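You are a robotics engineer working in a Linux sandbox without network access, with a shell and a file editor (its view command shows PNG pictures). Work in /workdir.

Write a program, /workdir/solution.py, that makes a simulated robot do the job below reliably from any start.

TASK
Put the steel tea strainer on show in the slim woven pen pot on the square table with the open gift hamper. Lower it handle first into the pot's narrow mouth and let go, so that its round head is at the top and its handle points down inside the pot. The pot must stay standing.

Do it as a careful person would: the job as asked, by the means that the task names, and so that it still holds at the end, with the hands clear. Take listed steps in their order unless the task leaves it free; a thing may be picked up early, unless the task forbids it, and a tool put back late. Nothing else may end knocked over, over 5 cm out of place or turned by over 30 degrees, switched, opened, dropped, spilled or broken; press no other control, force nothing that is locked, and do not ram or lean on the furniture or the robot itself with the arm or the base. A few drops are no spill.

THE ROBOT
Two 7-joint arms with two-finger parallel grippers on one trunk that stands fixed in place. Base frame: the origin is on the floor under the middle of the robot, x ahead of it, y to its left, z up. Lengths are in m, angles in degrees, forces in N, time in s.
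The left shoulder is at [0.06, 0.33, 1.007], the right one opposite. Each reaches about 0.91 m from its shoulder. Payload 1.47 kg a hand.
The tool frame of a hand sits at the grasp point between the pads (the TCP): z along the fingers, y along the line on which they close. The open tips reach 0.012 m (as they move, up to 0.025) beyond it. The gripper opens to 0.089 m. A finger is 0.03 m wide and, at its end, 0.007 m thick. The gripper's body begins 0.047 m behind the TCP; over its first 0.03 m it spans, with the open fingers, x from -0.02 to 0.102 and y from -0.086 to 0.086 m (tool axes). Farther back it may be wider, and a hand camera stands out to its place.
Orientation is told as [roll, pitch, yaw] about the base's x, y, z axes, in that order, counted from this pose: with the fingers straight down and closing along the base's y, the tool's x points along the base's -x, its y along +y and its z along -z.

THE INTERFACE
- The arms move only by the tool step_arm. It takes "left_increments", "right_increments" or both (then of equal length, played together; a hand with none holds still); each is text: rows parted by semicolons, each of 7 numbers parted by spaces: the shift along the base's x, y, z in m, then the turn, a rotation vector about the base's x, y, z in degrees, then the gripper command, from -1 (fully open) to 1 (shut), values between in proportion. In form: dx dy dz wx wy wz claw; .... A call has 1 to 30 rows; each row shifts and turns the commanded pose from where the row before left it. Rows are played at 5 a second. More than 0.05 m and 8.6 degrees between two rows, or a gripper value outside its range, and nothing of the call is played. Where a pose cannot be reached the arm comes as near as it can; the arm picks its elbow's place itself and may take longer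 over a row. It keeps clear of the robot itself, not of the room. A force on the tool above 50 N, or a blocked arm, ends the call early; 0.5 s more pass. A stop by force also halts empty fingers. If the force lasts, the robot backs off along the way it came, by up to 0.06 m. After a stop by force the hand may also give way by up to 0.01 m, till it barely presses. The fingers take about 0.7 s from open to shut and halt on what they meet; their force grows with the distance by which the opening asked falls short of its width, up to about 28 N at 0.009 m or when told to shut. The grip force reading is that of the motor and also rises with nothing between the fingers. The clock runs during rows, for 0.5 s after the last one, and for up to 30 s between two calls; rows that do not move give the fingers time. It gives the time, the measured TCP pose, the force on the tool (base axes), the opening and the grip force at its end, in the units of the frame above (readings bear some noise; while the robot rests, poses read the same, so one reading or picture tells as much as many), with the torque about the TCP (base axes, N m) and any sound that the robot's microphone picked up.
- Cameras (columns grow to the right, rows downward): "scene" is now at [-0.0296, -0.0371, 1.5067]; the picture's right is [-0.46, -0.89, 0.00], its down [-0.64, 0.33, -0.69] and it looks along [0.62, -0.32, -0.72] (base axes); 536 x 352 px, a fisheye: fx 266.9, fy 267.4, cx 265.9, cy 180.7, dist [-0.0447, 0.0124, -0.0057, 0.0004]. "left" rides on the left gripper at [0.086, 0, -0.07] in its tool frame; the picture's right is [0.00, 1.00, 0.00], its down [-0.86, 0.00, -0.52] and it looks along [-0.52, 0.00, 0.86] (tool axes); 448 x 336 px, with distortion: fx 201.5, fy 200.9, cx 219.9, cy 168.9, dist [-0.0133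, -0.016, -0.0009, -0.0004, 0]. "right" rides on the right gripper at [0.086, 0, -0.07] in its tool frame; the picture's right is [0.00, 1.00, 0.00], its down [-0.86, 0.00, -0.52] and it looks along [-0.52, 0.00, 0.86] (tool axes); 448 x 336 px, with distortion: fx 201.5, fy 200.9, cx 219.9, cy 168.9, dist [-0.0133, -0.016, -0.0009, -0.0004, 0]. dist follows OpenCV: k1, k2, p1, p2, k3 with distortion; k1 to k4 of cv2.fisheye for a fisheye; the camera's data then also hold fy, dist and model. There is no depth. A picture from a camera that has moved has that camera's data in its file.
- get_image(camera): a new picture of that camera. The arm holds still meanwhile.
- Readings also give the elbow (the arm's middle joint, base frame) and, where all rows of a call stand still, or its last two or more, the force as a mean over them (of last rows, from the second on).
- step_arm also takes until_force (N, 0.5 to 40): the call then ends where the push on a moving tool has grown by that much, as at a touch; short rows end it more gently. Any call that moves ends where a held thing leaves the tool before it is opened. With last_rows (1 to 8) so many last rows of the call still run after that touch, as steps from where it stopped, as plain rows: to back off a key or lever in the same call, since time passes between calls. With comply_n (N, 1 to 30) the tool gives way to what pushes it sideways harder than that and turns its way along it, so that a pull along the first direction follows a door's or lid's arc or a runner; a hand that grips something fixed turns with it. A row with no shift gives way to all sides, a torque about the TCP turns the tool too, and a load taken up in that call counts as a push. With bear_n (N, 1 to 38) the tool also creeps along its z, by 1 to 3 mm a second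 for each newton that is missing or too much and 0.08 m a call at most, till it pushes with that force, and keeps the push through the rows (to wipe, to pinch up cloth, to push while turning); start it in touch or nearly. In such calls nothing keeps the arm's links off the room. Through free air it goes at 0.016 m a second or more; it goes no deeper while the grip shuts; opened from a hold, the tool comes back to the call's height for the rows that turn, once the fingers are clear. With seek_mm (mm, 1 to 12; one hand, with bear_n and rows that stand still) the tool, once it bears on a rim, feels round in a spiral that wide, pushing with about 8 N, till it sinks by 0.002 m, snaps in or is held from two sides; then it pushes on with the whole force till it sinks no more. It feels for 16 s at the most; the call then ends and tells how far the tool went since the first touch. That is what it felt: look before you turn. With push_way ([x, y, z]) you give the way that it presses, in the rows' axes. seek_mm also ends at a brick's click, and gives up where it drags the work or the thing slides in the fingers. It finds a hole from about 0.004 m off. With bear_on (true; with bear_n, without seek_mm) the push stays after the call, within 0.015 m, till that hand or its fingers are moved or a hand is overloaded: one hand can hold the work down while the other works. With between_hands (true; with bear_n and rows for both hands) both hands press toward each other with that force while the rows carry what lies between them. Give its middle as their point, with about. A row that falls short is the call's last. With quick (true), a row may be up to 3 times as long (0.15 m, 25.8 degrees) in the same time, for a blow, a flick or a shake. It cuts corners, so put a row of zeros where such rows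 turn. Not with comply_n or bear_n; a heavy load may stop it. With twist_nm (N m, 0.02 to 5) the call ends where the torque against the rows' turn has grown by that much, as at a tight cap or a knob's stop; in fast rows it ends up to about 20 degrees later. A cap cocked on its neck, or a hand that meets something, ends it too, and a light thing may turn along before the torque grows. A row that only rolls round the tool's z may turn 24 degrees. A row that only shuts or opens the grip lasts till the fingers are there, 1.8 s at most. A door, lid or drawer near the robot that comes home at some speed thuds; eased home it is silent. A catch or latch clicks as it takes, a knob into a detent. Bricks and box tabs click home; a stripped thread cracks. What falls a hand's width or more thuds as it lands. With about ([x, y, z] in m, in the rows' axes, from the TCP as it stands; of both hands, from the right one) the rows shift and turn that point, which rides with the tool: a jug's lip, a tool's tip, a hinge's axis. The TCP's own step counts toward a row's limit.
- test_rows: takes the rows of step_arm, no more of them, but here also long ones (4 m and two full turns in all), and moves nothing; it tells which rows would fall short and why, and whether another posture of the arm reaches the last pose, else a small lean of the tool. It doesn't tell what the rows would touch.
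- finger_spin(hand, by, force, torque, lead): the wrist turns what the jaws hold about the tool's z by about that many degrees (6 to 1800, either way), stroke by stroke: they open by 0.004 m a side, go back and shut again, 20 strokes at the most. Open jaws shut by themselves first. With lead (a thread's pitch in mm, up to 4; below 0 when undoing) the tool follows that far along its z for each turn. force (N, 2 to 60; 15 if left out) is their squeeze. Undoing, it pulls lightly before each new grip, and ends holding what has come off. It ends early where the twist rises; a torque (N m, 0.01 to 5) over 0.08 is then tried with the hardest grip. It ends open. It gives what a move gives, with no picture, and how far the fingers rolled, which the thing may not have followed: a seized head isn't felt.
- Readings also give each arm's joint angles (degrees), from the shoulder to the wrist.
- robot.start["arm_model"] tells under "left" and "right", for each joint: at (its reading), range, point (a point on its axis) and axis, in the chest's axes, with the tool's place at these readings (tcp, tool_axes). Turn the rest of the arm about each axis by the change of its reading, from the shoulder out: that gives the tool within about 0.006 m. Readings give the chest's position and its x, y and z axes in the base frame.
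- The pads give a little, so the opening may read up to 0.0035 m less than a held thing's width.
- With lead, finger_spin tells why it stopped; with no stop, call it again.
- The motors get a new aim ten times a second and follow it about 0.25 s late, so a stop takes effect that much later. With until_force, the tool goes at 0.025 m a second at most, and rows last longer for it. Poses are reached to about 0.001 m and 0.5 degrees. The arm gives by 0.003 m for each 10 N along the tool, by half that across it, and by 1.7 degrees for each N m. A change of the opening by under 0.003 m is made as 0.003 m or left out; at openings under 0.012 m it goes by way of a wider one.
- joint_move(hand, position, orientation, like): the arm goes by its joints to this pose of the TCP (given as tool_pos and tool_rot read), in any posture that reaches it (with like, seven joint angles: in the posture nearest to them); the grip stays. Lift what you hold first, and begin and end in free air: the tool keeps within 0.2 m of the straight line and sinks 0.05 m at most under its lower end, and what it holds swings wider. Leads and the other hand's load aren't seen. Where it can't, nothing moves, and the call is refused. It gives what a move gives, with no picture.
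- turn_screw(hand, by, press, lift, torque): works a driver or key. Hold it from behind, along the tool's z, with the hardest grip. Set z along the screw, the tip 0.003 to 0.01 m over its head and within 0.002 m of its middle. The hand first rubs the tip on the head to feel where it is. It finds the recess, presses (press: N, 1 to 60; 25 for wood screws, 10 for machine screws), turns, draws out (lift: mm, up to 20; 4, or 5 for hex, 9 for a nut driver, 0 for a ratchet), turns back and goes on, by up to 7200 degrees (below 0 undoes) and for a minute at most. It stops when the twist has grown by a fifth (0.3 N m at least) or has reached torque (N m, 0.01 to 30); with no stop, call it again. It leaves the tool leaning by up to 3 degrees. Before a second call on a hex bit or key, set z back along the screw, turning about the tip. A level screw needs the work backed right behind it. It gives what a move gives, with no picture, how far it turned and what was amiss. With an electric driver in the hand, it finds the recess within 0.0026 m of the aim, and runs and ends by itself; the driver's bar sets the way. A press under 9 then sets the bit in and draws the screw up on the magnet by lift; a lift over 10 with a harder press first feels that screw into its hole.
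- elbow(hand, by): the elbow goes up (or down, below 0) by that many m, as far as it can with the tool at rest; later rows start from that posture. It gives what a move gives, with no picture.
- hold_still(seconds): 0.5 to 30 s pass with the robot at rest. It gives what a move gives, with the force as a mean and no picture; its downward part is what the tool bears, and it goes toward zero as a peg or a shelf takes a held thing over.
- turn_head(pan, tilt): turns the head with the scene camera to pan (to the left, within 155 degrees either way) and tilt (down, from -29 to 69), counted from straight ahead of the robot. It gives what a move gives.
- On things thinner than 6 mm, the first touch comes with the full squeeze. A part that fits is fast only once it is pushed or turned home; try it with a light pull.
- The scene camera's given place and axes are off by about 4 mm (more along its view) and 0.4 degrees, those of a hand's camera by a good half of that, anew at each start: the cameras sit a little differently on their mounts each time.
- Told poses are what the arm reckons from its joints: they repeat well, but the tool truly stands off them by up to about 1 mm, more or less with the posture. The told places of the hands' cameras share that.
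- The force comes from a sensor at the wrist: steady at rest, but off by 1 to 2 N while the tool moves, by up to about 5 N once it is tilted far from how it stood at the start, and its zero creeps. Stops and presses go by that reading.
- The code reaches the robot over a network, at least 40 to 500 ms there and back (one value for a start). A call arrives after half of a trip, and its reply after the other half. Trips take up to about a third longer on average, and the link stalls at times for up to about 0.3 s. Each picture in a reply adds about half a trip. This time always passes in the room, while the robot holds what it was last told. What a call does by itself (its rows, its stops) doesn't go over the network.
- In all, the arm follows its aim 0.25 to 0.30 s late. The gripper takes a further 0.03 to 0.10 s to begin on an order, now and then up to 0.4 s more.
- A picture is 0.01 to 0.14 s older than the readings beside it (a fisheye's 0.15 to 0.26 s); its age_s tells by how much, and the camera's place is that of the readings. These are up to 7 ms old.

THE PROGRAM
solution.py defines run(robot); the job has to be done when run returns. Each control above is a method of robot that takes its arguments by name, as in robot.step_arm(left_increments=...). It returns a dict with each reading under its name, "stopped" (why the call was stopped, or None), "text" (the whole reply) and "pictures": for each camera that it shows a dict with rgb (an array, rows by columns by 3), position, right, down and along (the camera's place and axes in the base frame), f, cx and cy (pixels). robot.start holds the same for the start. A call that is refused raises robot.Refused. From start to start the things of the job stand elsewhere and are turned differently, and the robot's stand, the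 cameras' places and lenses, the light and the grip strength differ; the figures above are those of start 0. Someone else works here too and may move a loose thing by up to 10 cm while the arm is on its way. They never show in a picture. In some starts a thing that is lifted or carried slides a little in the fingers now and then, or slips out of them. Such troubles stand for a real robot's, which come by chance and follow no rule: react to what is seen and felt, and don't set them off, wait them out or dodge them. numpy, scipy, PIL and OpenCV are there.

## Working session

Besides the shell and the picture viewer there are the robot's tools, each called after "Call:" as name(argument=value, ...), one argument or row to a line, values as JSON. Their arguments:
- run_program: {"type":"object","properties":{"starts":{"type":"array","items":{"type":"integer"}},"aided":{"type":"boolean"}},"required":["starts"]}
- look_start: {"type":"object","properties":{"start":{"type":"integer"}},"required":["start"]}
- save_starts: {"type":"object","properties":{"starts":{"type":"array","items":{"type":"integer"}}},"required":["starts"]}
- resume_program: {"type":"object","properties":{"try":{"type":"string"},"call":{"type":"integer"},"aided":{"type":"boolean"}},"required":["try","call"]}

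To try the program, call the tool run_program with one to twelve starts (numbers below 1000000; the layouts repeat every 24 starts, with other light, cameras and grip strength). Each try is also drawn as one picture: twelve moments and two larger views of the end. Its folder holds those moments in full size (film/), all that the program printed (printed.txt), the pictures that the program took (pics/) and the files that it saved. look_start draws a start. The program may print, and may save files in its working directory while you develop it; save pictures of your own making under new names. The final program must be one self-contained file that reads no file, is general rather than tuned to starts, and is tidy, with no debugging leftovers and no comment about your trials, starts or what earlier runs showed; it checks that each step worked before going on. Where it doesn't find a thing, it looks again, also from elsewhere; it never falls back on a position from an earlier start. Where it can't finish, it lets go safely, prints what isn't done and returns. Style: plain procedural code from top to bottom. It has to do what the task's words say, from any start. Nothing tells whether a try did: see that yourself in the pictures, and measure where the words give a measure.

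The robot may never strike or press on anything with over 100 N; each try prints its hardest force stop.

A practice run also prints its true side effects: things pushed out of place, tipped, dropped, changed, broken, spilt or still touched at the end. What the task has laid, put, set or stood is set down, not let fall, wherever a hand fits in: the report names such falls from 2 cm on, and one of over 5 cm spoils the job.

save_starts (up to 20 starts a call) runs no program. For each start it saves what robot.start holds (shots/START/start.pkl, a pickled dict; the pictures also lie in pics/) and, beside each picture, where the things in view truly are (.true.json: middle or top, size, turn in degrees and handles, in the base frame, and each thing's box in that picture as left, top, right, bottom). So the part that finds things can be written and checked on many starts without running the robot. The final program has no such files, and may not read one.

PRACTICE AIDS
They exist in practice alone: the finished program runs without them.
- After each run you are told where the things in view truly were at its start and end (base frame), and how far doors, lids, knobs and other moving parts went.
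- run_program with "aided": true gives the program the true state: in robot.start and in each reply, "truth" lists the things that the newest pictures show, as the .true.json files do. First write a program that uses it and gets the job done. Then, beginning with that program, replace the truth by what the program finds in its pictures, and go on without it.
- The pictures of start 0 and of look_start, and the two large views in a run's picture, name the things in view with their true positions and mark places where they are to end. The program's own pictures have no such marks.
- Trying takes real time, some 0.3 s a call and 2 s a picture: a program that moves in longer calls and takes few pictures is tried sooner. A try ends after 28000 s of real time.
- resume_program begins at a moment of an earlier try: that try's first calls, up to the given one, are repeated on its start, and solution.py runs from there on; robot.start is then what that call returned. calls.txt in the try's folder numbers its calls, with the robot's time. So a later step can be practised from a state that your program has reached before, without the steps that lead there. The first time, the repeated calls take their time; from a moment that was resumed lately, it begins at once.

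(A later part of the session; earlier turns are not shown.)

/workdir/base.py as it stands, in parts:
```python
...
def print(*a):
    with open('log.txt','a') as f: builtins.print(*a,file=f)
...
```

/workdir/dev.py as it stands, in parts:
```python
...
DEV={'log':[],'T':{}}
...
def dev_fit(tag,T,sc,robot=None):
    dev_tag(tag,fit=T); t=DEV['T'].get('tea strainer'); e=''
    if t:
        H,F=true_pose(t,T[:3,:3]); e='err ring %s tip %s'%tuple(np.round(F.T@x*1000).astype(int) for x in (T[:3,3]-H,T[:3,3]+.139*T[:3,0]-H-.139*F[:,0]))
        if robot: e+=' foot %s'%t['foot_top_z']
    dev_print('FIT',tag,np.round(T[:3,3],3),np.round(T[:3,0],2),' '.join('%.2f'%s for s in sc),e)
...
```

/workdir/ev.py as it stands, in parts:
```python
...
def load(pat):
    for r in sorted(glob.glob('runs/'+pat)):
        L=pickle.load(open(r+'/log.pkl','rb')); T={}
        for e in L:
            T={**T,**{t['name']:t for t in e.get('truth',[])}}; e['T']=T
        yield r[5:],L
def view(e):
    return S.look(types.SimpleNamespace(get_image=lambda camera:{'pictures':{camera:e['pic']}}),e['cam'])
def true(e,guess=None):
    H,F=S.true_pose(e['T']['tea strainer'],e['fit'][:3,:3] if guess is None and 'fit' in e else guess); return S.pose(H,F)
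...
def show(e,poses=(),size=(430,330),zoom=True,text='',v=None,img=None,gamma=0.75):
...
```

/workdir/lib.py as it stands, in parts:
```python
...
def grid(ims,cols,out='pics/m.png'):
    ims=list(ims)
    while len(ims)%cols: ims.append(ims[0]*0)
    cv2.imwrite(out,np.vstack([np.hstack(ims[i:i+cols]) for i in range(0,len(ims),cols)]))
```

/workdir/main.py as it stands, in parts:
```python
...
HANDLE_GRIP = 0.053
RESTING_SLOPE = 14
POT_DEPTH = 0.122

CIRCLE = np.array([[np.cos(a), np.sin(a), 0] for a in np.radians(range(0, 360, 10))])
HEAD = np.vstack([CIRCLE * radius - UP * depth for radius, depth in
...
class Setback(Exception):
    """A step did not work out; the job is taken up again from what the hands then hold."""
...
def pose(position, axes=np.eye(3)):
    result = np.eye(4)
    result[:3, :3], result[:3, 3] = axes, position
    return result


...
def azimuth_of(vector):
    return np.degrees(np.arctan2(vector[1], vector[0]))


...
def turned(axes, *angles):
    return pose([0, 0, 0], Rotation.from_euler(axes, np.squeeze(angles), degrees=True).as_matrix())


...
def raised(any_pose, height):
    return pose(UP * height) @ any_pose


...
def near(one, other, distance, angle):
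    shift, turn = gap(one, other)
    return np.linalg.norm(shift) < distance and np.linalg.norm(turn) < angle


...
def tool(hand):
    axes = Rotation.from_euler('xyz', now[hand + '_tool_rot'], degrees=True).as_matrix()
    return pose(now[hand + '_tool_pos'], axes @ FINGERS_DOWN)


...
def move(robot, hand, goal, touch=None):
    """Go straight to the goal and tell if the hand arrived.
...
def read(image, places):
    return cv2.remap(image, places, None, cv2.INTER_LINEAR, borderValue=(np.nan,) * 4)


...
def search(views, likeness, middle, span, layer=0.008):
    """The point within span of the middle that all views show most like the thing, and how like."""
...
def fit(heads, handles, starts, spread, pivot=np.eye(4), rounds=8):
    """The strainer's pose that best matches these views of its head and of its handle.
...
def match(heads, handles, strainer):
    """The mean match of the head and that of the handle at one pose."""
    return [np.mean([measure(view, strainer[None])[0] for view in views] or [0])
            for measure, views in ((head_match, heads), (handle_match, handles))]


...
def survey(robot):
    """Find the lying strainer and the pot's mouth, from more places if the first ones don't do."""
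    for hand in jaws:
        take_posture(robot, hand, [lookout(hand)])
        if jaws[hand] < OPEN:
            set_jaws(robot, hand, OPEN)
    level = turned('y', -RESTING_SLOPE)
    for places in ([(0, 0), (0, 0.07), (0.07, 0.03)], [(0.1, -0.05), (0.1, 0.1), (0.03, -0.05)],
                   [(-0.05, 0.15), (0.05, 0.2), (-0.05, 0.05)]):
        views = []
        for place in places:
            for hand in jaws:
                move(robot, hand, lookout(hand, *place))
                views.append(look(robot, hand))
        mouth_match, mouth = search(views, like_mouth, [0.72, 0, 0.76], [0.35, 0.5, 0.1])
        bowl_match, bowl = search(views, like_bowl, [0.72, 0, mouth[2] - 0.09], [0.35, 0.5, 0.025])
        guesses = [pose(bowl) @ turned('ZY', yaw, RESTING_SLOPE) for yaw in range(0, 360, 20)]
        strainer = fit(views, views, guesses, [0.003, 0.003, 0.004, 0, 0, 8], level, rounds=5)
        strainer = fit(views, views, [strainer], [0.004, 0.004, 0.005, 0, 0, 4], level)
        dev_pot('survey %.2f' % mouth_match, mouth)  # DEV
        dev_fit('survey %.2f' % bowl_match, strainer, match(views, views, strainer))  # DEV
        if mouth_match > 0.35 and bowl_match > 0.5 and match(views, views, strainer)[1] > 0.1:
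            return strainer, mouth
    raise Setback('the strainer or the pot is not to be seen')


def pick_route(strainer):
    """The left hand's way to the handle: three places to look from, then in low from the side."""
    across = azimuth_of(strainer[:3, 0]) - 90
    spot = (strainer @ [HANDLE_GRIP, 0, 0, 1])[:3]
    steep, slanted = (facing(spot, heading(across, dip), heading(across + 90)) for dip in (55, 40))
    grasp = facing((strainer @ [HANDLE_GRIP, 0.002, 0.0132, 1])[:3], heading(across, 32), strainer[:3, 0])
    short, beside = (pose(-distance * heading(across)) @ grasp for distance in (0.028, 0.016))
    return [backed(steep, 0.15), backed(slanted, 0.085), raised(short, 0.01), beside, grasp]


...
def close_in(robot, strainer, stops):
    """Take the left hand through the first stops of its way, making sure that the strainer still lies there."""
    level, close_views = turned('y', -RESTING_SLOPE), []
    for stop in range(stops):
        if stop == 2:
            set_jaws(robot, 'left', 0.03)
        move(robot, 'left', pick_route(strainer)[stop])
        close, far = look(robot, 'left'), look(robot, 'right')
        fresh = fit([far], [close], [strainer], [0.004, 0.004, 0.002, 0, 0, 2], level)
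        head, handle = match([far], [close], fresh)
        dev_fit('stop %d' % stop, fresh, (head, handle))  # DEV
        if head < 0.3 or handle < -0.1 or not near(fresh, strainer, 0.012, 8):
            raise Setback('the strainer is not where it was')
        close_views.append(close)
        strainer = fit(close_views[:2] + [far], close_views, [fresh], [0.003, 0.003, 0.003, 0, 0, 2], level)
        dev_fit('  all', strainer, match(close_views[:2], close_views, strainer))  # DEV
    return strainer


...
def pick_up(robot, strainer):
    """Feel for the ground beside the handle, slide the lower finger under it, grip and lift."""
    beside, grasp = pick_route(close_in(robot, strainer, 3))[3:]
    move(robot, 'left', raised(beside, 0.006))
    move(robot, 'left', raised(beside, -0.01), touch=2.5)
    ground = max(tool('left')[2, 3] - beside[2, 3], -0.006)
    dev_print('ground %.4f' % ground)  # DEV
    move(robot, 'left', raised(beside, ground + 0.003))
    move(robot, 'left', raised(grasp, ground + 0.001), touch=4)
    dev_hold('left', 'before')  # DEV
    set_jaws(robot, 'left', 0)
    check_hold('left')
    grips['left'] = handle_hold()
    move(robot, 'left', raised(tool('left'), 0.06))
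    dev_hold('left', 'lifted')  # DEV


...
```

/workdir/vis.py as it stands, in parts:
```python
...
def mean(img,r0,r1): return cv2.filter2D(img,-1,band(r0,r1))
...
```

```bash
cd /workdir && grep -v '^  weave' runs/026_start41234/log.txt | grep -v '^  r ' | cut -c1-150 | sed -n 5,88p
```

```text
  l 13.0 [0.6197, 0.2708, 1.0001] [-91, 26, 96, 130, -40, 17, 12] 0.0887 [0.0, 0.0, 0.1] 
  l 16.3 [0.6904, 0.2296, 1.0003] [-57, 27, 69, 114, -40, 19, 14] 0.0887 [-0.1, 0.6, -0.4] 
POT survey 0.66 [ 0.823 -0.17   0.748] err [0. 2. 3.]
FIT survey 0.81 [0.77  0.017 0.662] [ 0.7   0.68 -0.24] 0.58 0.53 err ring [ 2 -1  2] tip [ 2 -3  2]
posture left 16.0 [-78.  25.  92. 127. -52.  20.  29.]
  l 29.1 [0.62, 0.1999, 0.9995] [-78, 24, 91, 127, -51, 18, 28] 0.0887 [-0.1, 0.4, -0.3] 
posture right 26.0 [-83.  11.  95. 130. -18.  11.   5.]
  l 34.1 [0.7474, 0.1148, 0.7715] [-20, 61, 42, 89, -38, 16, 74] 0.0887 [-0.2, 0.3, -0.2] 
FIT stop 0 [0.771 0.017 0.662] [ 0.69  0.68 -0.24] 0.53 0.79 err ring [ 3 -1  2] tip [ 3 -2  2]
FIT   all [0.77  0.016 0.661] [ 0.69  0.68 -0.24] 0.58 0.76 err ring [ 2 -1  1] tip [ 2 -3  1]
  l 36.2 [0.7607, 0.0985, 0.7036] [-20, 78, 41, 84, -41, -6, 67] 0.0887 [-0.2, 0.0, 0.1] 
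FIT stop 1 [0.765 0.019 0.661] [ 0.74  0.63 -0.24] 0.14 0.02 err ring [12 34  1] tip [11 16  2]
SETBACK the strainer is not where it was
  l 37.8 [0.7611, 0.0989, 0.7041] [-20, 78, 41, 84, -41, -6, 67] 0.0887 [-0.1, 0.0, 0.2] 
  l 43.4 [0.7225, 0.1374, 0.7497] [-28, 66, 41, 101, -42, -10, 69] 0.0887 [-0.1, 0.0, -0.1] 
  l 52.7 [0.7228, 0.1376, 0.9589] [-45, 50, 66, 106, -40, 12, 75] 0.0887 [0.2, 0.1, -0.1] 
posture left 33.0 [-77.  31.  93. 126. -61.  24.  35.]
  l 56.5 [0.6202, 0.1999, 0.9996] [-77, 30, 92, 126, -60, 23, 34] 0.0887 [0.2, -0.1, -0.2] 
posture right 33.0 [-80.  18.  92. 129. -38.  15.  19.]
  l 58.8 [0.6194, 0.1997, 1.0003] [-78, 30, 93, 126, -60, 24, 34] 0.0887 [0.2, 0.2, 0.2] 
  l 61.7 [0.6198, 0.2706, 1.0002] [-87, 38, 96, 128, -59, 26, 24] 0.0887 [0.0, 0.1, -0.2] 
  l 65.1 [0.6904, 0.2298, 0.9992] [-62, 37, 78, 112, -59, 27, 26] 0.0887 [-0.1, 0.1, 0.2] 
POT survey 0.64 [ 0.823 -0.17   0.748] err [0. 2. 3.]
FIT survey 0.71 [ 0.791 -0.004  0.647] [ 0.62  0.75 -0.24] 0.30 0.37 err ring [ 16   0 -10] tip [ 16   4 -11]
posture left 35.0 [-77.  29.  92. 126. -58.  23.  33.]
  l 76.2 [0.6202, 0.2003, 1.0] [-78, 28, 92, 126, -57, 22, 32] 0.0887 [-0.1, 0.7, -0.2] 
  l 79.6 [0.7574, 0.0909, 0.7565] [-15, 64, 39, 84, -49, 15, 92] 0.0887 [-0.1, 0.1, -0.1] 
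FIT stop 0 [ 0.782 -0.004  0.645] [ 0.64  0.73 -0.24] 0.56 0.07 err ring [ 11   5 -14] tip [ 11   7 -14]
FIT   all [ 0.782 -0.005  0.645] [ 0.64  0.73 -0.24] 0.01 0.08 err ring [ 11   5 -14] tip [ 11   6 -14]
  l 81.7 [0.7674, 0.0773, 0.6868] [-10, 79, 30, 76, -54, -11, 92] 0.0887 [-0.3, 0.3, -0.2] 
FIT stop 1 [ 0.785 -0.004  0.646] [ 0.67  0.7  -0.24] 0.57 -0.10 err ring [ 13   4 -13] tip [ 13  -2 -13]
SETBACK the strainer is not where it was
  l 83.3 [0.7675, 0.0772, 0.687] [-10, 78, 30, 76, -53, -11, 92] 0.0887 [-0.5, 0.6, -0.3] 
  l 88.9 [0.7268, 0.1128, 0.7326] [-12, 63, 24, 95, -51, -19, 95] 0.0887 [-0.3, 0.0, 0.0] 
  l 98.7 [0.7268, 0.1135, 0.9591] [-40, 48, 62, 103, -53, 10, 94] 0.0887 [-0.3, 0.3, 0.1] 
posture left 38.0 [-78.  25.  92. 127. -52.  20.  29.]
  l 103.0 [0.6199, 0.2002, 1.0] [-78, 24, 92, 127, -51, 19, 28] 0.0887 [-0.2, 0.7, -0.3] 
posture right 38.0 [-78.  25.  92. 127. -52.  20.  29.]
  l 105.4 [0.62, 0.1999, 1.0] [-78, 24, 92, 127, -51, 19, 28] 0.0887 [-0.5, 0.4, -0.1] 
  l 108.2 [0.6199, 0.27, 1.0005] [-89, 32, 95, 129, -52, 21, 19] 0.0887 [-0.2, -0.1, 0.1] 
  l 111.6 [0.6896, 0.2296, 0.9991] [-60, 32, 74, 113, -51, 24, 22] 0.0887 [-0.5, 0.3, -0.3] 
POT survey 0.66 [ 0.823 -0.17   0.748] err [0. 2. 3.]
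FIT survey 0.73 [ 0.785 -0.001  0.642] [ 0.66  0.71 -0.24] 0.30 0.30 err ring [ 15   5 -16] tip [ 15   2 -15]
posture left 37.0 [-78.  25.  92. 127. -52.  20.  29.]
  l 122.9 [0.6199, 0.2004, 1.0002] [-78, 24, 92, 127, -51, 19, 29] 0.0887 [-0.2, 0.2, 0.2] 
  l 126.4 [0.756, 0.0945, 0.7516] [-14, 64, 38, 85, -41, 13, 81] 0.0887 [-0.4, 0.5, 0.1] 
FIT stop 0 [ 0.785 -0.001  0.639] [ 0.67  0.71 -0.24] 0.61 0.01 err ring [ 16   5 -19] tip [ 16   0 -19]
FIT   all [ 0.785 -0.001  0.639] [ 0.67  0.71 -0.24] 0.07 0.01 err ring [ 16   5 -19] tip [ 16   1 -18]
  l 128.4 [0.7739, 0.0816, 0.6816] [-14, 82, 39, 76, -44, -6, 73] 0.0887 [-0.6, 0.2, 0.0] 
FIT stop 1 [ 0.786 -0.001  0.639] [ 0.72  0.65 -0.24] 0.58 -0.00 err ring [ 17   5 -19] tip [ 16  -9 -18]
FIT   all [0.787 0.001 0.636] [ 0.74  0.63 -0.24] 0.04 -0.11 err ring [ 20   5 -21] tip [ 19 -14 -20]
  l 130.8 [0.7735, 0.0812, 0.6814] [-14, 82, 39, 76, -44, -6, 73] 0.0295 [-0.5, 0.4, -0.1] 
  l 132.4 [0.7484, 0.047, 0.6792] [-7, 75, 37, 73, -40, 17, 81] 0.0295 [-0.2, 0.4, 0.0] 
  l 135.4 [0.7603, 0.0347, 0.6594] [-3, 81, 37, 64, -38, 19, 79] 0.0295 [-0.3, -0.2, 1.1] stopped in row 12 (left hand): the force on the tool changed
  l 136.5 [0.7604, 0.0352, 0.6596] [-3, 81, 37, 64, -38, 19, 79] 0.0295 [-0.3, -0.2, 1.2] stopped in row 2 (left hand): the force on the tool changed 
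SETBACK the left hand does not get to the rim
  l 137.5 [0.7604, 0.0352, 0.6596] [-3, 81, 37, 64, -38, 19, 79] 0.0295 [-0.2, -0.2, 1.0] 
  l 143.2 [0.7367, 0.064, 0.7193] [-11, 67, 37, 82, -38, 16, 82] 0.0295 [-0.6, 0.5, 0.0] 
  l 153.6 [0.736, 0.0644, 0.96] [-19, 46, 53, 82, -28, 39, 80] 0.0295 [-0.1, 0.7, -0.1] 
  l 156.7 [0.736, 0.0644, 0.9598] [-19, 46, 53, 82, -28, 39, 80] 0.0295 [-0.2, 0.8, -0.1] 
  l 157.8 [0.736, 0.0644, 0.9598] [-19, 46, 53, 82, -28, 39, 80] 0.0295 [-0.2, 0.7, 0.0] 
posture left 38.0 [-78.  25.  92. 127. -52.  20.  29.]
  l 161.9 [0.6197, 0.2002, 1.0002] [-78, 24, 92, 127, -52, 19, 29] 0.0295 [-0.6, 0.2, -0.4] 
  l 163.4 [0.6199, 0.1999, 1.0007] [-78, 25, 92, 127, -51, 19, 29] 0.0885 [-0.1, 0.6, -0.2] 
posture right 38.0 [-78.  25.  92. 127. -52.  20.  29.]
  l 165.7 [0.6197, 0.1999, 0.9993] [-78, 25, 92, 127, -51, 19, 29] 0.0885 [-0.2, 0.7, -0.1] 
  l 168.5 [0.6206, 0.2702, 0.9998] [-88, 32, 95, 128, -52, 22, 20] 0.0885 [-0.3, 0.7, 0.1] 
  l 171.9 [0.6898, 0.2298, 1.0001] [-61, 33, 75, 113, -51, 24, 22] 0.0885 [-0.5, 0.4, 0.0] 
POT survey 0.62 [ 0.823 -0.17   0.748] err [0. 2. 3.]
FIT survey 0.70 [ 0.798 -0.01   0.647] [ 0.62  0.75 -0.24] 0.28 0.48 err ring [ 16   5 -11] tip [ 16   1 -11]
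posture left 37.0 [-78.  25.  92. 127. -52.  20.  29.]
  l 183.3 [0.6196, 0.1998, 0.9998] [-78, 24, 92, 127, -51, 19, 28] 0.0885 [-0.5, 0.7, 0.0] 
  l 186.7 [0.7656, 0.0845, 0.7565] [-11, 64, 36, 81, -41, 14, 86] 0.0885 [-0.9, 0.8, -0.6] 
FIT stop 0 [ 0.797 -0.016  0.647] [ 0.61  0.76 -0.24] 0.57 -0.07 err ring [ 11   2 -12] tip [ 11   1 -12]
FIT   all [ 0.799 -0.017  0.648] [ 0.58  0.78 -0.24] 0.17 -0.05 err ring [ 11   0 -11] tip [ 11   3 -11]
  l 188.9 [0.7778, 0.0634, 0.6897] [-1, 76, 21, 74, -42, -14, 94] 0.0885 [-0.5, 0.8, 0.3] 
FIT stop 1 [ 0.8   -0.02   0.651] [ 0.55  0.8  -0.24] 0.54 0.17 err ring [ 9 -3 -8] tip [ 8  5 -8]
FIT   all [ 0.795 -0.022  0.659] [ 0.52  0.82 -0.24] 0.48 -0.01 err ring [ 2  0 -2] tip [ 1 14 -2]
  l 191.2 [0.7779, 0.0633, 0.6901] [-1, 76, 21, 74, -42, -14, 94] 0.0305 [-0.7, 0.6, 0.2] 
  l 192.8 [0.744, 0.0101, 0.702] [10, 66, 17, 76, -33, 10, 109] 0.0305 [-0.8, 0.5, 0.0] 
  l 196.4 [0.7618, -0.0012, 0.6686] [12, 76, 18, 63, -31, 13, 106] 0.0305 [-0.6, 0.7, -0.3] 
  l 197.9 [0.7619, -0.0011, 0.6685] [12, 76, 18, 63, -31, 13, 106] 0.008 [-0.6, 0.6, -0.5] 
  l 198.9 [0.7627, -0.0011, 0.6749] [12, 74, 18, 64, -31, 14, 106] 0.008 [-0.9, 0.6, -0.4] 
  l 200.2 [0.7388, 0.0182, 0.6753] [11, 68, 15, 76, -32, 7, 109] 0.008 [-0.7, 0.3, -0.3] 
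```

```bash
cd /workdir && cat > t.py <<'EOF'
import ev,numpy as np,solution as S,cv2,sys,time
np.set_printoptions(suppress=True,precision=3)
for n,L in ev.load('026_start41234'):
    I=[k for k,e in enumerate(L) if e['tag'].startswith('pot survey')]
    E=[L[k] for k in I[6:12]]; V=[ev.view(e) for e in E]
    T=ev.true(E[-1],(S.turned('ZY',45,14))[:3,:3])
    mm,mouth=S.search(V,S.like_mouth,[0.72,0,0.76],[0.35,0.5,0.1])
    bm,bowl=S.search(V,S.like_bowl,[0.72,0,mouth[2]-0.09],[0.35,0.5,0.025])
    print(T[:3,3],bowl,bm,S.match(V,V,T),[round(S.match([v],[],T)[0],2) for v in V])
    for z in np.arange(0.633,0.685,0.008): print(z,S.search(V,S.like_bowl,[0.78,0,z+0.001],[0.1,0.1,0.001]))
    F=S.pose([0.791,-0.004,0.647],T[:3,:3])
    ev.grid([ev.show(e,[T,F]) for e in E],3)
EOF
python3 t.py; grep -n "def grid" -A8 lib.py
```

```text
[ 0.782 -0.014  0.661] [ 0.787 -0.005  0.641] 0.7124001185099283 [np.float32(0.444976), np.float64(0.1796910285949707)] [np.float32(0.45), np.float32(0.43), np.float32(0.36), np.float32(0.45), np.float32(0.54), np.float32(0.44)]
0.633 (np.float64(0.6951914628346761), array([ 0.788, -0.001,  0.633]))
0.641 (np.float64(0.7131943702697754), array([ 0.785, -0.004,  0.641]))
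0.649 (np.float64(0.7117389837900797), array([ 0.785, -0.007,  0.649]))
0.657 (np.float64(0.7047550678253174), array([ 0.785, -0.01 ,  0.657]))
0.665 (np.float64(0.6803011099497477), array([ 0.782, -0.01 ,  0.665]))
0.673 (np.float64(0.5799135367075602), array([ 0.779, -0.007,  0.673]))
0.681 (np.float64(0.49449129899342853), array([ 0.776, -0.001,  0.681]))
40:def grid(ims,cols,out='pics/m.png'):
41-    ims=list(ims)
42-    while len(ims)%cols: ims.append(ims[0]*0)
43-    cv2.imwrite(out,np.vstack([np.hstack(ims[i:i+cols]) for i in range(0,len(ims),cols)]))
```

View /workdir/pics/m.png

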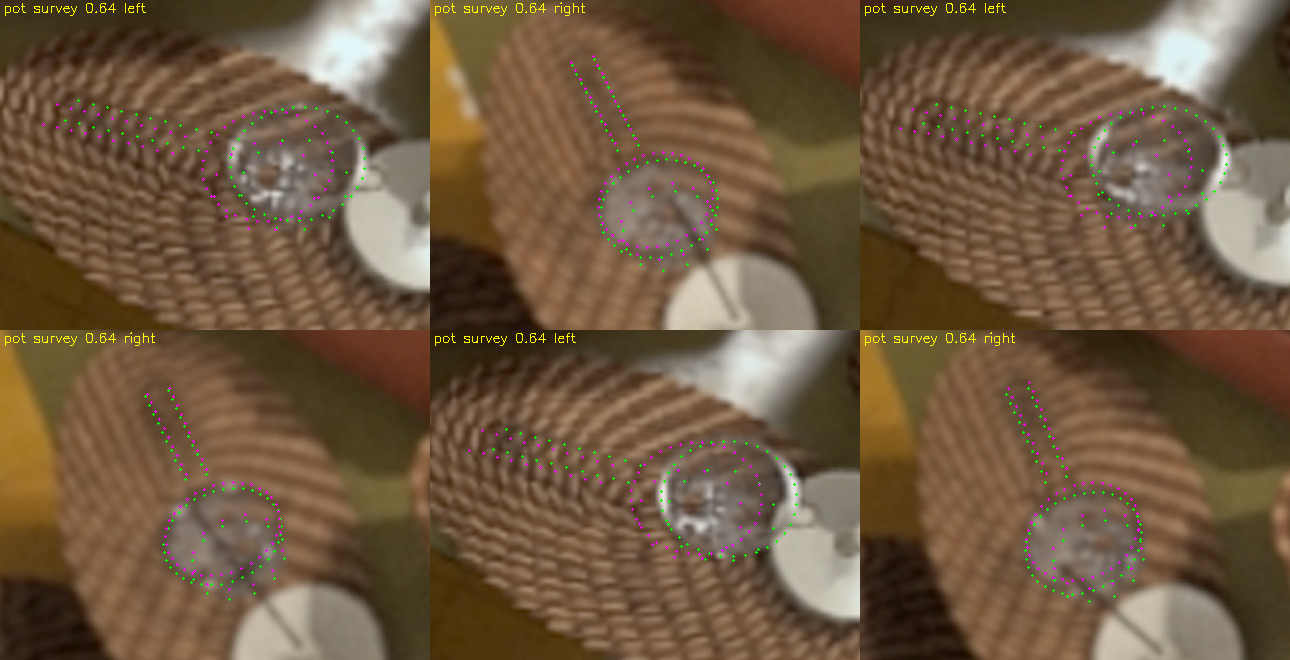

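```bash
cd /workdir && cat > t.py <<'EOF'
import ev,numpy as np,solution as S,cv2,sys,time
np.set_printoptions(suppress=True,precision=3)
level=S.turned('y',-14); R={}
for pat in sys.argv[1:]:
  for n,L in ev.load(pat):
    I=[k for k,e in enumerate(L) if e['tag'].startswith('pot survey')]
    for j in range(0,len(I),6):
        E=[L[k] for k in I[j:j+6]]; V=[ev.view(e) for e in E]; mouth=E[0]['mouth']
        if 'tea strainer' not in E[-1]['T']: continue
        T=ev.true(E[-1],(S.turned('ZY',45,14))[:3,:3]); out=[]
        for name in ('old','one','three'):
            t0=time.time()
            if name=='old': B=[S.search(V,S.like_bowl,[0.72,0,mouth[2]-0.09],[0.35,0.5,0.025])]
            elif name=='one': B=[S.search(V,S.like_bowl,[0.72,0,mouth[2]-0.087],[0.35,0.5,0.001])]
            else: B=[S.search(V,S.like_bowl,[0.72,0,mouth[2]-d],[0.35,0.5,0.001]) for d in (0.077,0.087,0.097)]
            G=[S.pose(b)@S.turned('ZY',yaw,14) for _,b in B for yaw in range(0,360,20)]
            s=S.fit(V,V,G,[0.003,0.003,0.004,0,0,8],level,rounds=5); s=S.fit(V,V,[s],[0.004,0.004,0.005,0,0,4],level)
            d=(s[:3,3]-T[:3,3])*1000; y=(S.azimuth_of(s[:3,0])-S.azimuth_of(T[:3,0])+180)%360-180; m=S.match(V,V,s)
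            R.setdefault(name,[]).append([*d,y,max(b[0] for b in B),*m,time.time()-t0]); out.append('%s %.0f %.2f %.2f'%(np.round(d).astype(int),y,*m))
        if max(np.abs(R[k][-1][:4]).max() for k in R)>7 or min(R[k][-1][6] for k in R)<0.2: print(n,j//6,'%.3f'%mouth[2],*['%-32s'%o for o in out],flush=True)
for k in R: print(k,len(R[k]),np.mean(R[k],0).round(2),np.std(R[k],0)[:4].round(1),np.min(R[k],0)[4:7].round(2))
EOF
(python3 t.py '023*' '024*' > o1.txt &  python3 t.py '025*' '026*' > o2.txt; wait); cat o1.txt o2.txt
```

```text
023_start21 0 0.748 [ 8 -5  4] 0 0.47 0.39           [ 8 -5  4] 0 0.47 0.39           [ 8 -5  4] 0 0.47 0.39          
024_start24 0 0.748 [3 1 7] -1 0.65 0.66             [3 1 7] -1 0.65 0.66             [3 1 7] -1 0.65 0.66            
024_start26 0 0.740 [ 3 -1 -8] -1 0.65 0.58          [ 3 -1 -8] -1 0.65 0.58          [ 3 -1 -8] -1 0.65 0.58         
024_start28 0 0.740 [  0   5 -10] -1 0.64 0.49       [ -2   4 -10] -1 0.63 0.50       [ -2   4 -10] -1 0.64 0.49      
024_start29 1 0.756 [-2  2 10] 1 0.55 0.20           [-3  2 11] 1 0.55 0.20           [-2  2 10] 1 0.56 0.20          
024_start31 0 0.748 [ -3   8 -16] -133 0.45 0.01     [ 6  2 12] 0 0.44 0.61           [ 6  2 12] 0 0.44 0.61          
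024_start31 1 0.756 [ 4  1 13] -0 0.48 0.44          [ 4  1 13] -0 0.48 0.43          [ 4  1 13] -0 0.48 0.43         
024_start31 3 0.748 [ 5  2 13] 1 0.52 0.42           [ 5  2 13] 1 0.52 0.42           [ 6  2 13] 1 0.52 0.42          
024_start38 0 0.748 [ 6 -7 -6] 0 0.43 0.40           [ 3  2 10] 0 0.48 0.57           [ 4  2 10] 0 0.49 0.57          
024_start38 1 0.756 [ 2  1 12] 0 0.46 0.67           [ 2  0 12] 0 0.45 0.67           [ 2  0 12] 0 0.45 0.67          
old 28 [ 1.32  0.6   1.47 -4.58  0.78  0.58  0.45  3.78] [ 2.9  2.7  6.7 24.7] [0.66 0.43 0.01]
one 28 [1.52 0.67 3.08 0.19 0.78 0.58 0.48 3.32] [2.9 1.8 6.  1.3] [0.65 0.44 0.2 ]
three 28 [1.5  0.69 3.1  0.15 0.78 0.58 0.48 7.78] [2.9 1.8 5.9 1.3] [0.65 0.44 0.2 ]
025_start59 1 0.748 [1 1 2] 0 0.61 0.18              [1 1 2] 0 0.61 0.18              [1 1 2] 0 0.61 0.18             
026_start1016 1 0.756 [ 0 -2  2] -0 0.62 0.15          [ 0 -2  2] -0 0.62 0.15          [ 0 -2  2] -0 0.62 0.15         
026_start2027 1 0.748 [ 2  2 -3] 6 0.62 -0.01          [ 2  2 -2] 6 0.62 -0.01          [ 2  3 -2] 6 0.61 -0.01         
026_start2027 2 0.748 [0 0 3] -1 0.62 0.11             [0 0 2] -1 0.63 0.10             [0 1 8] 0 0.53 0.20             
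026_start385678 0 0.756 [-1  1 13] -1 0.57 0.69          [-1  0 13] -0 0.57 0.69          [-1  0 13] -0 0.57 0.69         
026_start385678 1 0.756 [-2  1 15] 0 0.56 0.49           [-2  1 15] 1 0.56 0.49           [-2  1 16] 0 0.56 0.49          
026_start41234 1 0.748 [  9  10 -14] 2 0.30 0.37        [ 2  1 -2] 2 0.46 0.23           [ 2  1 -2] 2 0.46 0.23          
026_start41234 2 0.748 [  3  13 -19] -1 0.30 0.30       [ 2  2 -1] 1 0.46 0.23           [ 2  2 -1] 2 0.46 0.23          
026_start41234 3 0.748 [  4  14 -14] -2 0.28 0.48       [ 1  2 -2] 2 0.41 0.22           [  3  12 -13] -1 0.29 0.46      
old 39 [ 1.36  2.34 -0.31 -0.01  0.79  0.58  0.45  3.71] [2.1 3.6 6.2 1.5] [ 0.66  0.28 -0.01]
one 39 [1.09 1.51 0.8  0.19 0.78 0.59 0.44 3.29] [1.6 2.1 4.5 1.4] [ 0.62  0.41 -0.01]
three 39 [1.16 1.86 0.61 0.09 0.78 0.58 0.45 7.66] [1.7 2.7 5.1 1.4] [ 0.66  0.29 -0.01]
```

```bash
cd /workdir && cat > t.py <<'EOF'
import ev,numpy as np,solution as S,cv2,sys,time
np.set_printoptions(suppress=True,precision=3)
for n,L in ev.load('026_start2027'):
    I=[k for k,e in enumerate(L) if e['tag'].startswith('pot survey')]
    E=[L[k] for k in I[6:18]]; V=[ev.view(e) for e in E]
    T=ev.true(E[-1],(S.turned('ZY',45,14))[:3,:3]); print(T)
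    print([round(S.match([],[v],T)[1],2) for v in V])
    for e,v in zip(E,V):
        s=S.fit([],[v],[T],[0.002,0.002,0.002,0,0,1]); print('%.2f'%S.match([],[v],s)[1],end=' ')
    ims=[ev.show(e,[T@S.pose([0,0,0])],size=(320,250)) for e in E[:2]+E[4:8]]
    S0=ev.MODEL; ev.MODEL=S0[:36:6].tolist()+[[0.139,0,0]]; ev.MODEL=np.array(ev.MODEL)
    ims=[ev.show(e,[T],size=(400,280)) for e in E[:2]+E[4:8]]
    ev.grid(ims,3)
EOF
python3 t.py
```

```text
[[ 0.616 -0.763  0.194  0.782]
 [ 0.749  0.644  0.153  0.009]
 [-0.242  0.051  0.969  0.661]
 [ 0.     0.     0.     1.   ]]
[np.float64(-0.32), np.float64(-0.39), np.float64(-0.28), np.float64(-0.07), np.float64(0.03), np.float64(-0.23), np.float64(0.32), np.float64(-0.17), np.float64(-0.06), np.float64(-0.18), np.float64(-0.2), np.float64(0.17)]
0.04 0.57 0.12 0.65 0.28 0.70 0.55 0.51 0.58 0.71 0.32 0.18 
```

View /workdir/pics/m.png

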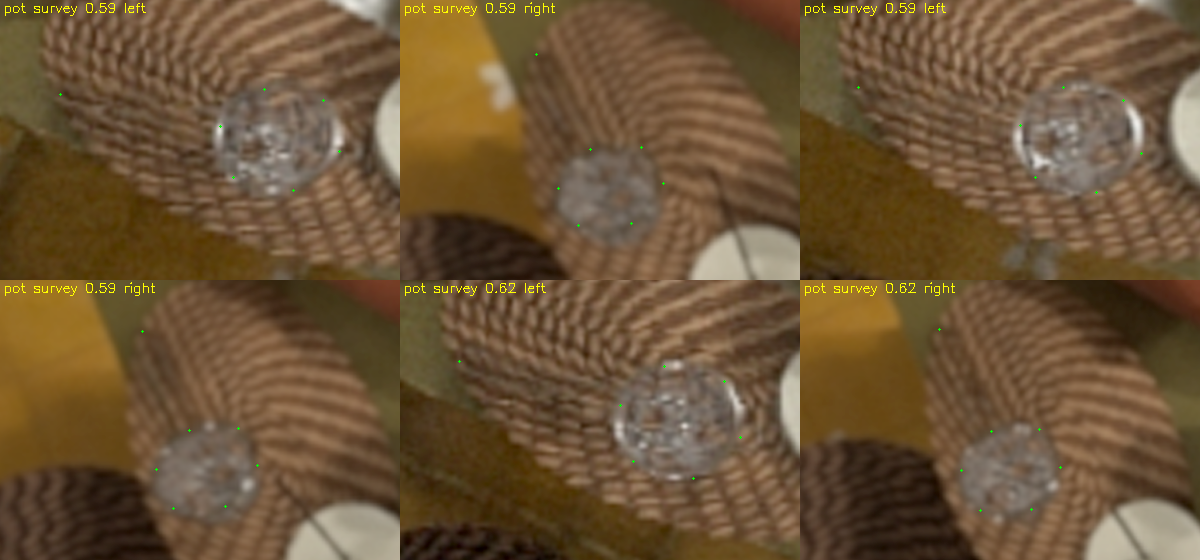

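```bash
cd /workdir && cat > t.py <<'EOF'
import ev,numpy as np,solution as S,cv2,sys,time
np.set_printoptions(suppress=True,precision=3)
level=S.turned('y',-14); R={}
for pat in sys.argv[1:]:
  for n,L in ev.load(pat):
    I=[k for k,e in enumerate(L) if e['tag'].startswith('pot survey')]
    for j in range(0,len(I),6):
        E=[L[k] for k in I[j:j+6]]; V=[ev.view(e) for e in E]; mouth=E[0]['mouth']; c=L[I[j+5]+1]
        if 'tea strainer' not in E[-1]['T'] or c['tag']!='stop 0': continue
        T=ev.true(c,(S.turned('ZY',45,14))[:3,:3]); out=[]; C=ev.view(c); y0=S.azimuth_of(T[:3,0])
        b=S.search(V,S.like_bowl,[0.72,0,mouth[2]-0.087],[0.35,0.5,0.001])[1]
        for name,heads,handles in (('far',V,V),('close',[C,V[-1]],[C]),('both',[C,V[-1]],[C,V[-1],V[-3]])):
            res=[]
            for yaws in (range(0,360,20),[y0+d for d in range(40,321,20)]):
                G=[S.pose(b)@S.turned('ZY',yaw,14) for yaw in yaws]
                s=S.fit(heads,handles,G,[0.003,0.003,0.004,0,0,8],level,rounds=5); s=S.fit(heads,handles,[s],[0.004,0.004,0.005,0,0,4],level); res.append((s,S.match(heads,handles,s)))
            s,m=res[0]; d=(s[:3,3]-T[:3,3])*1000; y=(S.azimuth_of(s[:3,0])-y0+180)%360-180
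            R.setdefault(name,[]).append([*d,y,*m,res[1][1][1],m[1]-res[1][1][1]]); out.append('%s %.0f %.2f %.2f/%.2f'%(np.round(d).astype(int),y,*m,res[1][1][1]))
        if max(np.abs(R[k][-1][:4]).max() for k in R)>9 or min(R[k][-1][7] for k in R)<0.2: print(n[4:],j//6,*['%-34s'%o for o in out],flush=True)
for k in R: print(k,len(R[k]),np.mean(R[k],0).round(2),np.std(R[k],0)[:4].round(1),np.min(R[k],0)[4:].round(2),np.max(R[k],0)[6].round(2))
EOF
(python3 t.py '023*' '024*' '025_start4*' > o1.txt &  python3 t.py '025_start5*' '026*' > o2.txt; wait); cat o1.txt o2.txt
```

```text
start11 0 [-1 -1 -5] 0 0.55 0.43/0.43        [-1 -2  2] -1 0.57 0.68/0.68       [ 0 -1  2] -1 0.56 0.44/0.43      
start21 0 [ 8 -5  4] 0 0.47 0.39/0.39        [5 2 1] -0 0.39 0.78/0.02          [6 1 0] -0 0.40 0.26/-0.04        
start28 0 [ -2   4 -10] -1 0.63 0.50/-0.20   [-1  2 -4] -1 0.57 0.83/0.21       [-2  1 -5] -2 0.58 0.79/-0.16     
start29 0 [-1 -1  6] 0 0.65 0.51/0.04        [-1  1  3] -0 0.63 0.81/0.81       [-1  1  3] -0 0.62 0.47/0.10      
start29 1 [-3  2 11] 1 0.55 0.20/-0.07       [-2  2  2] -2 0.61 0.06/-0.09      [0 2 8] 4 0.44 0.37/-0.09         
start31 1 [ 4  1 13] -0 0.48 0.43/-0.15      [3 4 1] -0 0.54 0.74/0.15          [2 5 3] -1 0.50 0.50/-0.02        
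start31 2 [ 3 -1  2] 5 0.52 0.24/-0.21       [2 3 0] -0 0.55 0.32/0.27          [-3 -3  8] 1 0.40 0.58/-0.18      
start31 3 [ 5  2 13] 1 0.52 0.42/0.42        [3 4 0] -0 0.60 0.57/0.44          [2 6 3] -0 0.53 0.47/0.48         
start36 0 [-1  1  4] -0 0.62 0.63/-0.08      [-2 -2  0] -1 0.65 0.75/0.75       [-1  1  3] -1 0.59 0.63/0.09      
start38 1 [ 2  0 12] 0 0.45 0.67/-0.20       [2 1 1] -0 0.58 0.79/-0.01         [2 4 6] 1 0.45 0.88/-0.06         
start47 0 [ 2  1 -3] 0 0.63 0.42/0.42        [0 0 0] -1 0.60 0.81/0.81          [0 1 0] -1 0.59 0.51/-0.01        
start49 0 [3 3 2] -1 0.53 0.72/0.72          [ 1  3 -3] -1 0.63 0.71/0.15       [ 1  5 -1] -1 0.57 0.84/-0.08     
far 28 [ 1.27  0.61  2.46  0.15  0.59  0.48 -0.01  0.49] [2.7 1.8 5.5 1.3] [ 0.45  0.2  -0.21 -0.01] 0.72
close 28 [ 0.23  0.82 -0.09 -0.82  0.61  0.64  0.16  0.47] [1.8 1.9 1.9 0.7] [ 0.39  0.06 -0.23 -0.01] 0.81
both 28 [ 0.19  1.38  1.3  -0.08  0.57  0.55 -0.02  0.57] [1.8 2.5 3.6 1.5] [ 0.4   0.26 -0.19 -0.  ] 0.48
start53 1 [-2 -1  0] 2 0.63 0.36/-0.06       [-3  0 -2] -2 0.66 0.37/0.38       [-3  1  2] -1 0.57 0.57/-0.01     
start55 0 [ 1 -1 -4] -0 0.63 0.48/0.48       [ 1  0 -2] -1 0.61 0.80/0.10       [ 0 -1 -2] -1 0.60 0.55/-0.12     
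start56 0 [2 6 0] -1 0.62 0.58/-0.12         [-1  6 -1] -1 0.58 0.80/0.80       [ 0  4 -3] -0 0.55 0.64/-0.05     
start59 0 [ 3  1 -1] 0 0.63 0.44/-0.25       [ 0  0 -3] -1 0.65 0.75/0.75       [ 1  1 -2] -1 0.62 0.42/-0.01     
start1016 1 [ 0 -2  2] -0 0.62 0.15/0.16       [ 0 -1  2] 0 0.56 0.64/0.08        [ 0 -2  0] -0 0.56 0.38/-0.03     
start2027 2 [0 0 2] -1 0.63 0.10/-0.01         [ 1  1 -4] -2 0.64 0.68/0.21       [2 4 3] 1 0.45 0.44/0.03          
start385678 0 [-1  0 13] -0 0.57 0.69/-0.14      [2 1 5] -1 0.58 0.87/0.13          [ 1  3 11] -0 0.46 0.92/-0.10     
start385678 1 [-2  1 15] 1 0.56 0.49/-0.14       [2 2 4] -1 0.52 0.15/0.20          [-1  5  3] 3 0.49 0.49/-0.10      
start41234 1 [ 2  1 -2] 2 0.46 0.23/-0.04       [ 1  0 -2] -3 0.52 0.38/0.38       [1 7 4] -3 0.40 0.63/-0.11        
start41234 2 [ 2  2 -1] 1 0.46 0.23/-0.06       [ 2  1 -2] -3 0.53 0.39/0.39       [0 7 4] -3 0.40 0.62/-0.08        
start52345 0 [-1  3 -6] -1 0.63 0.64/0.64       [-1  0 -2] -0 0.62 0.71/0.21       [-1  1 -2] -1 0.62 0.78/-0.01     
start56 1 [ 2  5 -5] 2 0.54 0.24/-0.03       [-2  5 -2] -3 0.55 0.19/0.20       [-1 10  2] -2 0.43 0.52/0.05      
far 36 [ 1.07  1.5   0.8   0.04  0.59  0.44 -0.07  0.51] [1.7 2.2 4.6 1.1] [ 0.41  0.1  -0.27 -0.  ] 0.64
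close 36 [ 0.22  1.32 -0.8  -0.96  0.61  0.65  0.16  0.49] [1.9 2.  2.3 0.9] [ 0.52  0.15 -0.14 -0.05] 0.8
both 36 [ 0.11  2.66  0.74 -0.83  0.55  0.56 -0.05  0.61] [1.7 2.6 3.1 1.4] [ 0.36  0.12 -0.2   0.23] 0.16
```

```bash
cd /workdir && for k in 'FIT   all' 'FIT stop'; do grep -h "$k" runs/02[3456]*/log.txt | sed 's/.*\] \(-\?[0-9.]*\) \(-\?[0-9.]*\) err.*/\1 \2/' > o1.txt; echo $k; wc -l < o1.txt; cut -d' ' -f1 o1.txt | sort -g | head -26 | tr '\n' ' '; echo; cut -d' ' -f2 o1.txt | sort -g | head -30 | tr '\n' ' '; echo; done; grep -h "FIT hold" runs/02[56]*/log.txt | sed 's/.*\] \(-\?[0-9.]*\) \(-\?[0-9.]*\) err.*/\1 \2/' > o1.txt;  awk 'NR%4==1{print ($1<$2)?$1:$2}' o1.txt | sort -g | head -8 | tr '\n' ' '; echo; awk 'NR%4!=1{print ($1<$2)?$1:$2}' o1.txt | sort -g | head -8 | tr '\n' ' '; echo; grep -h weave runs/02[3456]*/log.txt | sort -k2 -g | head -5
```

```text
FIT all
157
0.01 0.04 0.07 0.08 0.09 0.10 0.17 0.19 0.20 0.21 0.37 0.40 0.44 0.45 0.46 0.47 0.47 0.48 0.48 0.48 0.48 0.48 0.48 0.49 0.49 0.49 
-0.11 -0.05 -0.03 -0.01 0.01 0.04 0.04 0.07 0.08 0.13 0.13 0.15 0.16 0.17 0.17 0.18 0.18 0.18 0.19 0.20 0.23 0.25 0.26 0.27 0.28 0.28 0.28 0.29 0.30 0.30 
FIT stop
170
0.04 0.06 0.06 0.10 0.11 0.13 0.14 0.14 0.15 0.15 0.15 0.17 0.43 0.45 0.46 0.46 0.48 0.49 0.49 0.49 0.50 0.50 0.51 0.51 0.51 0.51 
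-0.21 -0.20 -0.18 -0.15 -0.10 -0.09 -0.08 -0.07 -0.07 -0.04 -0.01 -0.00 0.01 0.02 0.04 0.07 0.08 0.09 0.11 0.11 0.12 0.14 0.17 0.17 0.17 0.20 0.21 0.22 0.23 0.23 
0.63 0.65 0.66 0.69 0.69 0.70 0.71 0.74 
0.25 0.32 0.33 0.40 0.40 0.44 0.45 0.45 
  weave 0.77
  weave 0.80
  weave 0.81
  weave 0.81
  weave 0.82
```

```bash
cd /workdir && grep "FIT   all" runs/02[3456]*/log.txt | awk '{for(i=1;i<=NF;i++) if($i=="err"){ if($(i-2)<0.42) print $0}}' | cut -c6-150
```

```text
024_start27/log.txt:FIT   all [ 0.681 -0.007  0.664] [ 0.59  0.77 -0.24] 0.19 0.23 err ring [-5 -3  2] tip [-5  6  1]
024_start31/log.txt:FIT   all [0.681 0.004 0.669] [ 0.65  0.72 -0.24] 0.20 0.43 err ring [-6  0  7] tip [-6  4  7]
024_start31/log.txt:FIT   all [0.68  0.004 0.669] [ 0.65  0.72 -0.24] 0.08 0.17 err ring [-6  1  7] tip [-6  4  7]
024_start31/log.txt:FIT   all [0.682 0.003 0.665] [ 0.65  0.72 -0.24] 0.10 0.16 err ring [-5 -2  3] tip [-5  2  3]
024_start31/log.txt:FIT   all [0.679 0.02  0.669] [ 0.57  0.78 -0.24] 0.09 0.54 err ring [-4  2  8] tip [-4  3  8]
026_start30003/log.txt:FIT   all [0.663 0.022 0.662] [ 0.69  0.68 -0.24] 0.21 0.50 err ring [-3 -3  1] tip [-3 -3  1]
026_start385678/log.txt:FIT   all [0.639 0.026 0.665] [ 0.71  0.66 -0.24] 0.37 0.13 err ring [2 5 4] tip [ 2 -6  5]
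026_start41234/log.txt:FIT   all [ 0.782 -0.005  0.645] [ 0.64  0.73 -0.24] 0.01 0.08 err ring [ 11   5 -14] tip [ 11   6 -14]
026_start41234/log.txt:FIT   all [ 0.785 -0.001  0.639] [ 0.67  0.71 -0.24] 0.07 0.01 err ring [ 16   5 -19] tip [ 16   1 -18]
026_start41234/log.txt:FIT   all [0.787 0.001 0.636] [ 0.74  0.63 -0.24] 0.04 -0.11 err ring [ 20   5 -21] tip [ 19 -14 -20]
026_start41234/log.txt:FIT   all [ 0.799 -0.017  0.648] [ 0.58  0.78 -0.24] 0.17 -0.05 err ring [ 11   0 -11] tip [ 11   3 -11]
026_start41234/log.txt:FIT   all [ 0.777 -0.004  0.662] [ 0.61  0.76 -0.24] 0.40 0.37 err ring [ 0 -1  1] tip [ 0 -4  1]
```

```bash
cd /workdir && cat > t.py <<'EOF'
import ev,numpy as np,solution as S,cv2,sys,time
np.set_printoptions(suppress=True,precision=3)
level=S.turned('y',-14); R={}
for pat in sys.argv[1:]:
  for n,L in ev.load(pat):
    for i,e in enumerate(L):
        if e['tag']=='stop 2' and e['cam']=='left':
            E=L[i-4:i+2]; V=[ev.view(x) for x in E]; P=L[i-10:i-4]; PV=[ev.view(x) for x in P]
            b=S.search(PV,S.like_bowl,[0.72,0,P[0]['mouth'][2]-0.087],[0.35,0.5,0.001])[1]
            s0=S.fit(PV,PV,[S.pose(b)@S.turned('ZY',yaw,14) for yaw in range(0,120,20)],[0.003,0.003,0.004,0,0,8],level,rounds=5); s0=S.fit(PV,PV,[s0],[0.004,0.004,0.005,0,0,4],level)
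            T=ev.true(E[-1],(S.turned('ZY',45,14))[:3,:3]); out=[]
            for name in ('old','ray','wide'):
                s=s0; C=[]; gaps=[]
                for k in range(3):
                    c,f=V[2*k:2*k+2]; fresh=S.fit([f],[c],[s],[0.004,0.004,0.002,0,0,2],level); C.append(c); gaps.append(np.linalg.norm(fresh[:3,3]-s[:3,3]))
                    ray=fresh[:3,3]-f['eye']
                    G=[S.pose(ray*q)@fresh for q in (-0.02,0,0.02)] if name=='ray' else [fresh]
                    s=S.fit(C[:2]+[f],C,G,[0.003,0.003,0.003,0,0,2] if name!='wide' else [0.005,0.005,0.006,0,0,2],level)
                d=T[:3,:3].T@((s-T)@[0.053,0,0,1])[:3]*1000; m=S.match(C[:2],C,s)
                R.setdefault(name,[]).append([*d,*m,max(gaps)*1000]); out.append('%s %.2f %.2f %.0f'%(np.round(d).astype(int),*m,max(gaps)*1000))
            if max(np.abs(R[k][-1][:3]).max() for k in R)>4.5 or max(R[k][-1][5] for k in R)>8: print(n[4:],*['%-30s'%o for o in out],flush=True)
for k in R: print(k,len(R[k]),np.mean(R[k],0).round(2),np.std(R[k],0)[:3].round(1),np.min(R[k],0)[3:5].round(2),np.max(R[k],0)[5].round(1))
EOF
(python3 t.py '023*' '024*' '025_start4*' > o1.txt &  python3 t.py '025_start5*' '026*' > o2.txt; wait); cat o1.txt o2.txt
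```

```text
start25 [-2 -5  1] 0.57 -0.08 4        [-2 -5  0] 0.60 -0.09 4        [-2 -5  0] 0.60 -0.10 4       
start26 [ 0  0 -1] 0.53 0.50 6         [ 0  1 -1] 0.54 0.50 6         [-4  4 -6] 0.55 -0.07 6       
start31 [ 4 -1  1] 0.61 0.28 12        [ 4 -1  1] 0.62 0.27 12        [ 4 -1  1] 0.61 0.28 12       
start49 [ 5  1 -1] 0.54 0.35 5         [ 5  1 -1] 0.53 0.36 5         [5 1 0] 0.52 0.38 5           
old 20 [ 0.78 -0.57  0.25  0.53  0.38  5.1 ] [2.2 1.5 1.5] [ 0.47 -0.08] 11.5
ray 20 [ 0.77 -0.47  0.4   0.53  0.38  5.28] [2.3 1.6 1.3] [ 0.42 -0.09] 11.5
wide 20 [ 0.73 -0.37  0.02  0.54  0.35  5.15] [2.5 2.  1.9] [ 0.46 -0.1 ] 11.5
start30003 [-3 -3  1] 0.20 0.50 11        [ 4 -3  0] 0.54 0.43 8         [ 4 -3  0] 0.51 0.46 8        
start385678 [2 1 5] 0.37 0.13 5            [ 3 -1  3] 0.44 0.12 6         [ 3 -1  3] 0.45 0.12 6        
old 22 [0.63 0.24 0.46 0.5  0.39 4.74] [1.7 1.8 1.5] [0.2  0.13] 10.9
ray 22 [1.08 0.08 0.29 0.51 0.39 4.65] [1.5 1.8 1.4] [0.39 0.12] 7.7
wide 22 [1.13 0.29 0.54 0.52 0.39 4.58] [1.7 1.9 1.3] [0.4  0.12] 7.9
```

```bash
cd /workdir && python3 - <<'EOF'
s=open('main.py').read()
def rep(a,b):
    global s
    assert s.count(a)==1,a
    s=s.replace(a,b)
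rep("[0.72, 0, mouth[2] - 0.09], [0.35, 0.5, 0.025])","[0.72, 0, mouth[2] - BOWL_BELOW_MOUTH], [0.35, 0.5, 0.001])")
rep("POT_DEPTH = 0.122\n","POT_DEPTH = 0.122\nBOWL_BELOW_MOUTH = 0.087\n")
rep('''        head, handle = match([far], [close], fresh)
        dev_fit('stop %d' % stop, fresh, (head, handle))  # DEV
        if head < 0.3 or handle < -0.1 or not near(fresh, strainer, 0.012, 8):
''','''        dev_fit('stop %d' % stop, fresh, match([far], [close], fresh))  # DEV
        if match([far], [], fresh)[0] < 0.3 or not near(fresh, strainer, 0.018, 10):
''')
rep("[HANDLE_GRIP, 0.002, 0.0132, 1]","[HANDLE_GRIP, 0.0005, 0.0128, 1]")
rep("for distance in (0.028, 0.016))","for distance in (0.03, 0.018))")
rep('''    move(robot, 'left', raised(beside, -0.01), touch=2.5)
    ground = max(tool('left')[2, 3] - beside[2, 3], -0.006)
''','''    if move(robot, 'left', raised(beside, -0.016), touch=2.5):
        raise Setback('the left hand feels no ground beside the handle')
    ground = tool('left')[2, 3] - beside[2, 3]
''')
open('main.py','w').write(s)
EOF
python3 - <<'EOF'
import numpy as np
for y,z in((0.002,0.0132),(0.0005,0.0128),(0.0005,0.0132)):
    print(y,z)
EOF
cd /workdir; cat main.py dev.py > solution.py && python3 -c "import solution"; sed -n '/^def pick_route/,/^def handle_hold/p' main.py
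```

```text
0.002 0.0132
0.0005 0.0128
0.0005 0.0132
def pick_route(strainer):
    """The left hand's way to the handle: three places to look from, then in low from the side."""
    across = azimuth_of(strainer[:3, 0]) - 90
    spot = (strainer @ [HANDLE_GRIP, 0, 0, 1])[:3]
    steep, slanted = (facing(spot, heading(across, dip), heading(across + 90)) for dip in (55, 40))
    grasp = facing((strainer @ [HANDLE_GRIP, 0.0005, 0.0128, 1])[:3], heading(across, 32), strainer[:3, 0])
    short, beside = (pose(-distance * heading(across)) @ grasp for distance in (0.03, 0.018))
    return [backed(steep, 0.15), backed(slanted, 0.085), raised(short, 0.01), beside, grasp]


def handle_hold():
```

```bash
cd /workdir && sed -i 's/\[HANDLE_GRIP, 0.0005, 0.0128, 1\]/[HANDLE_GRIP, 0, 0.013, 1]/' main.py && grep -v '# DEV' main.py > solution.py && python3 -c "import solution" && grep -c dev_ solution.py; cp main.py main_v4.py
```

```text
0
```

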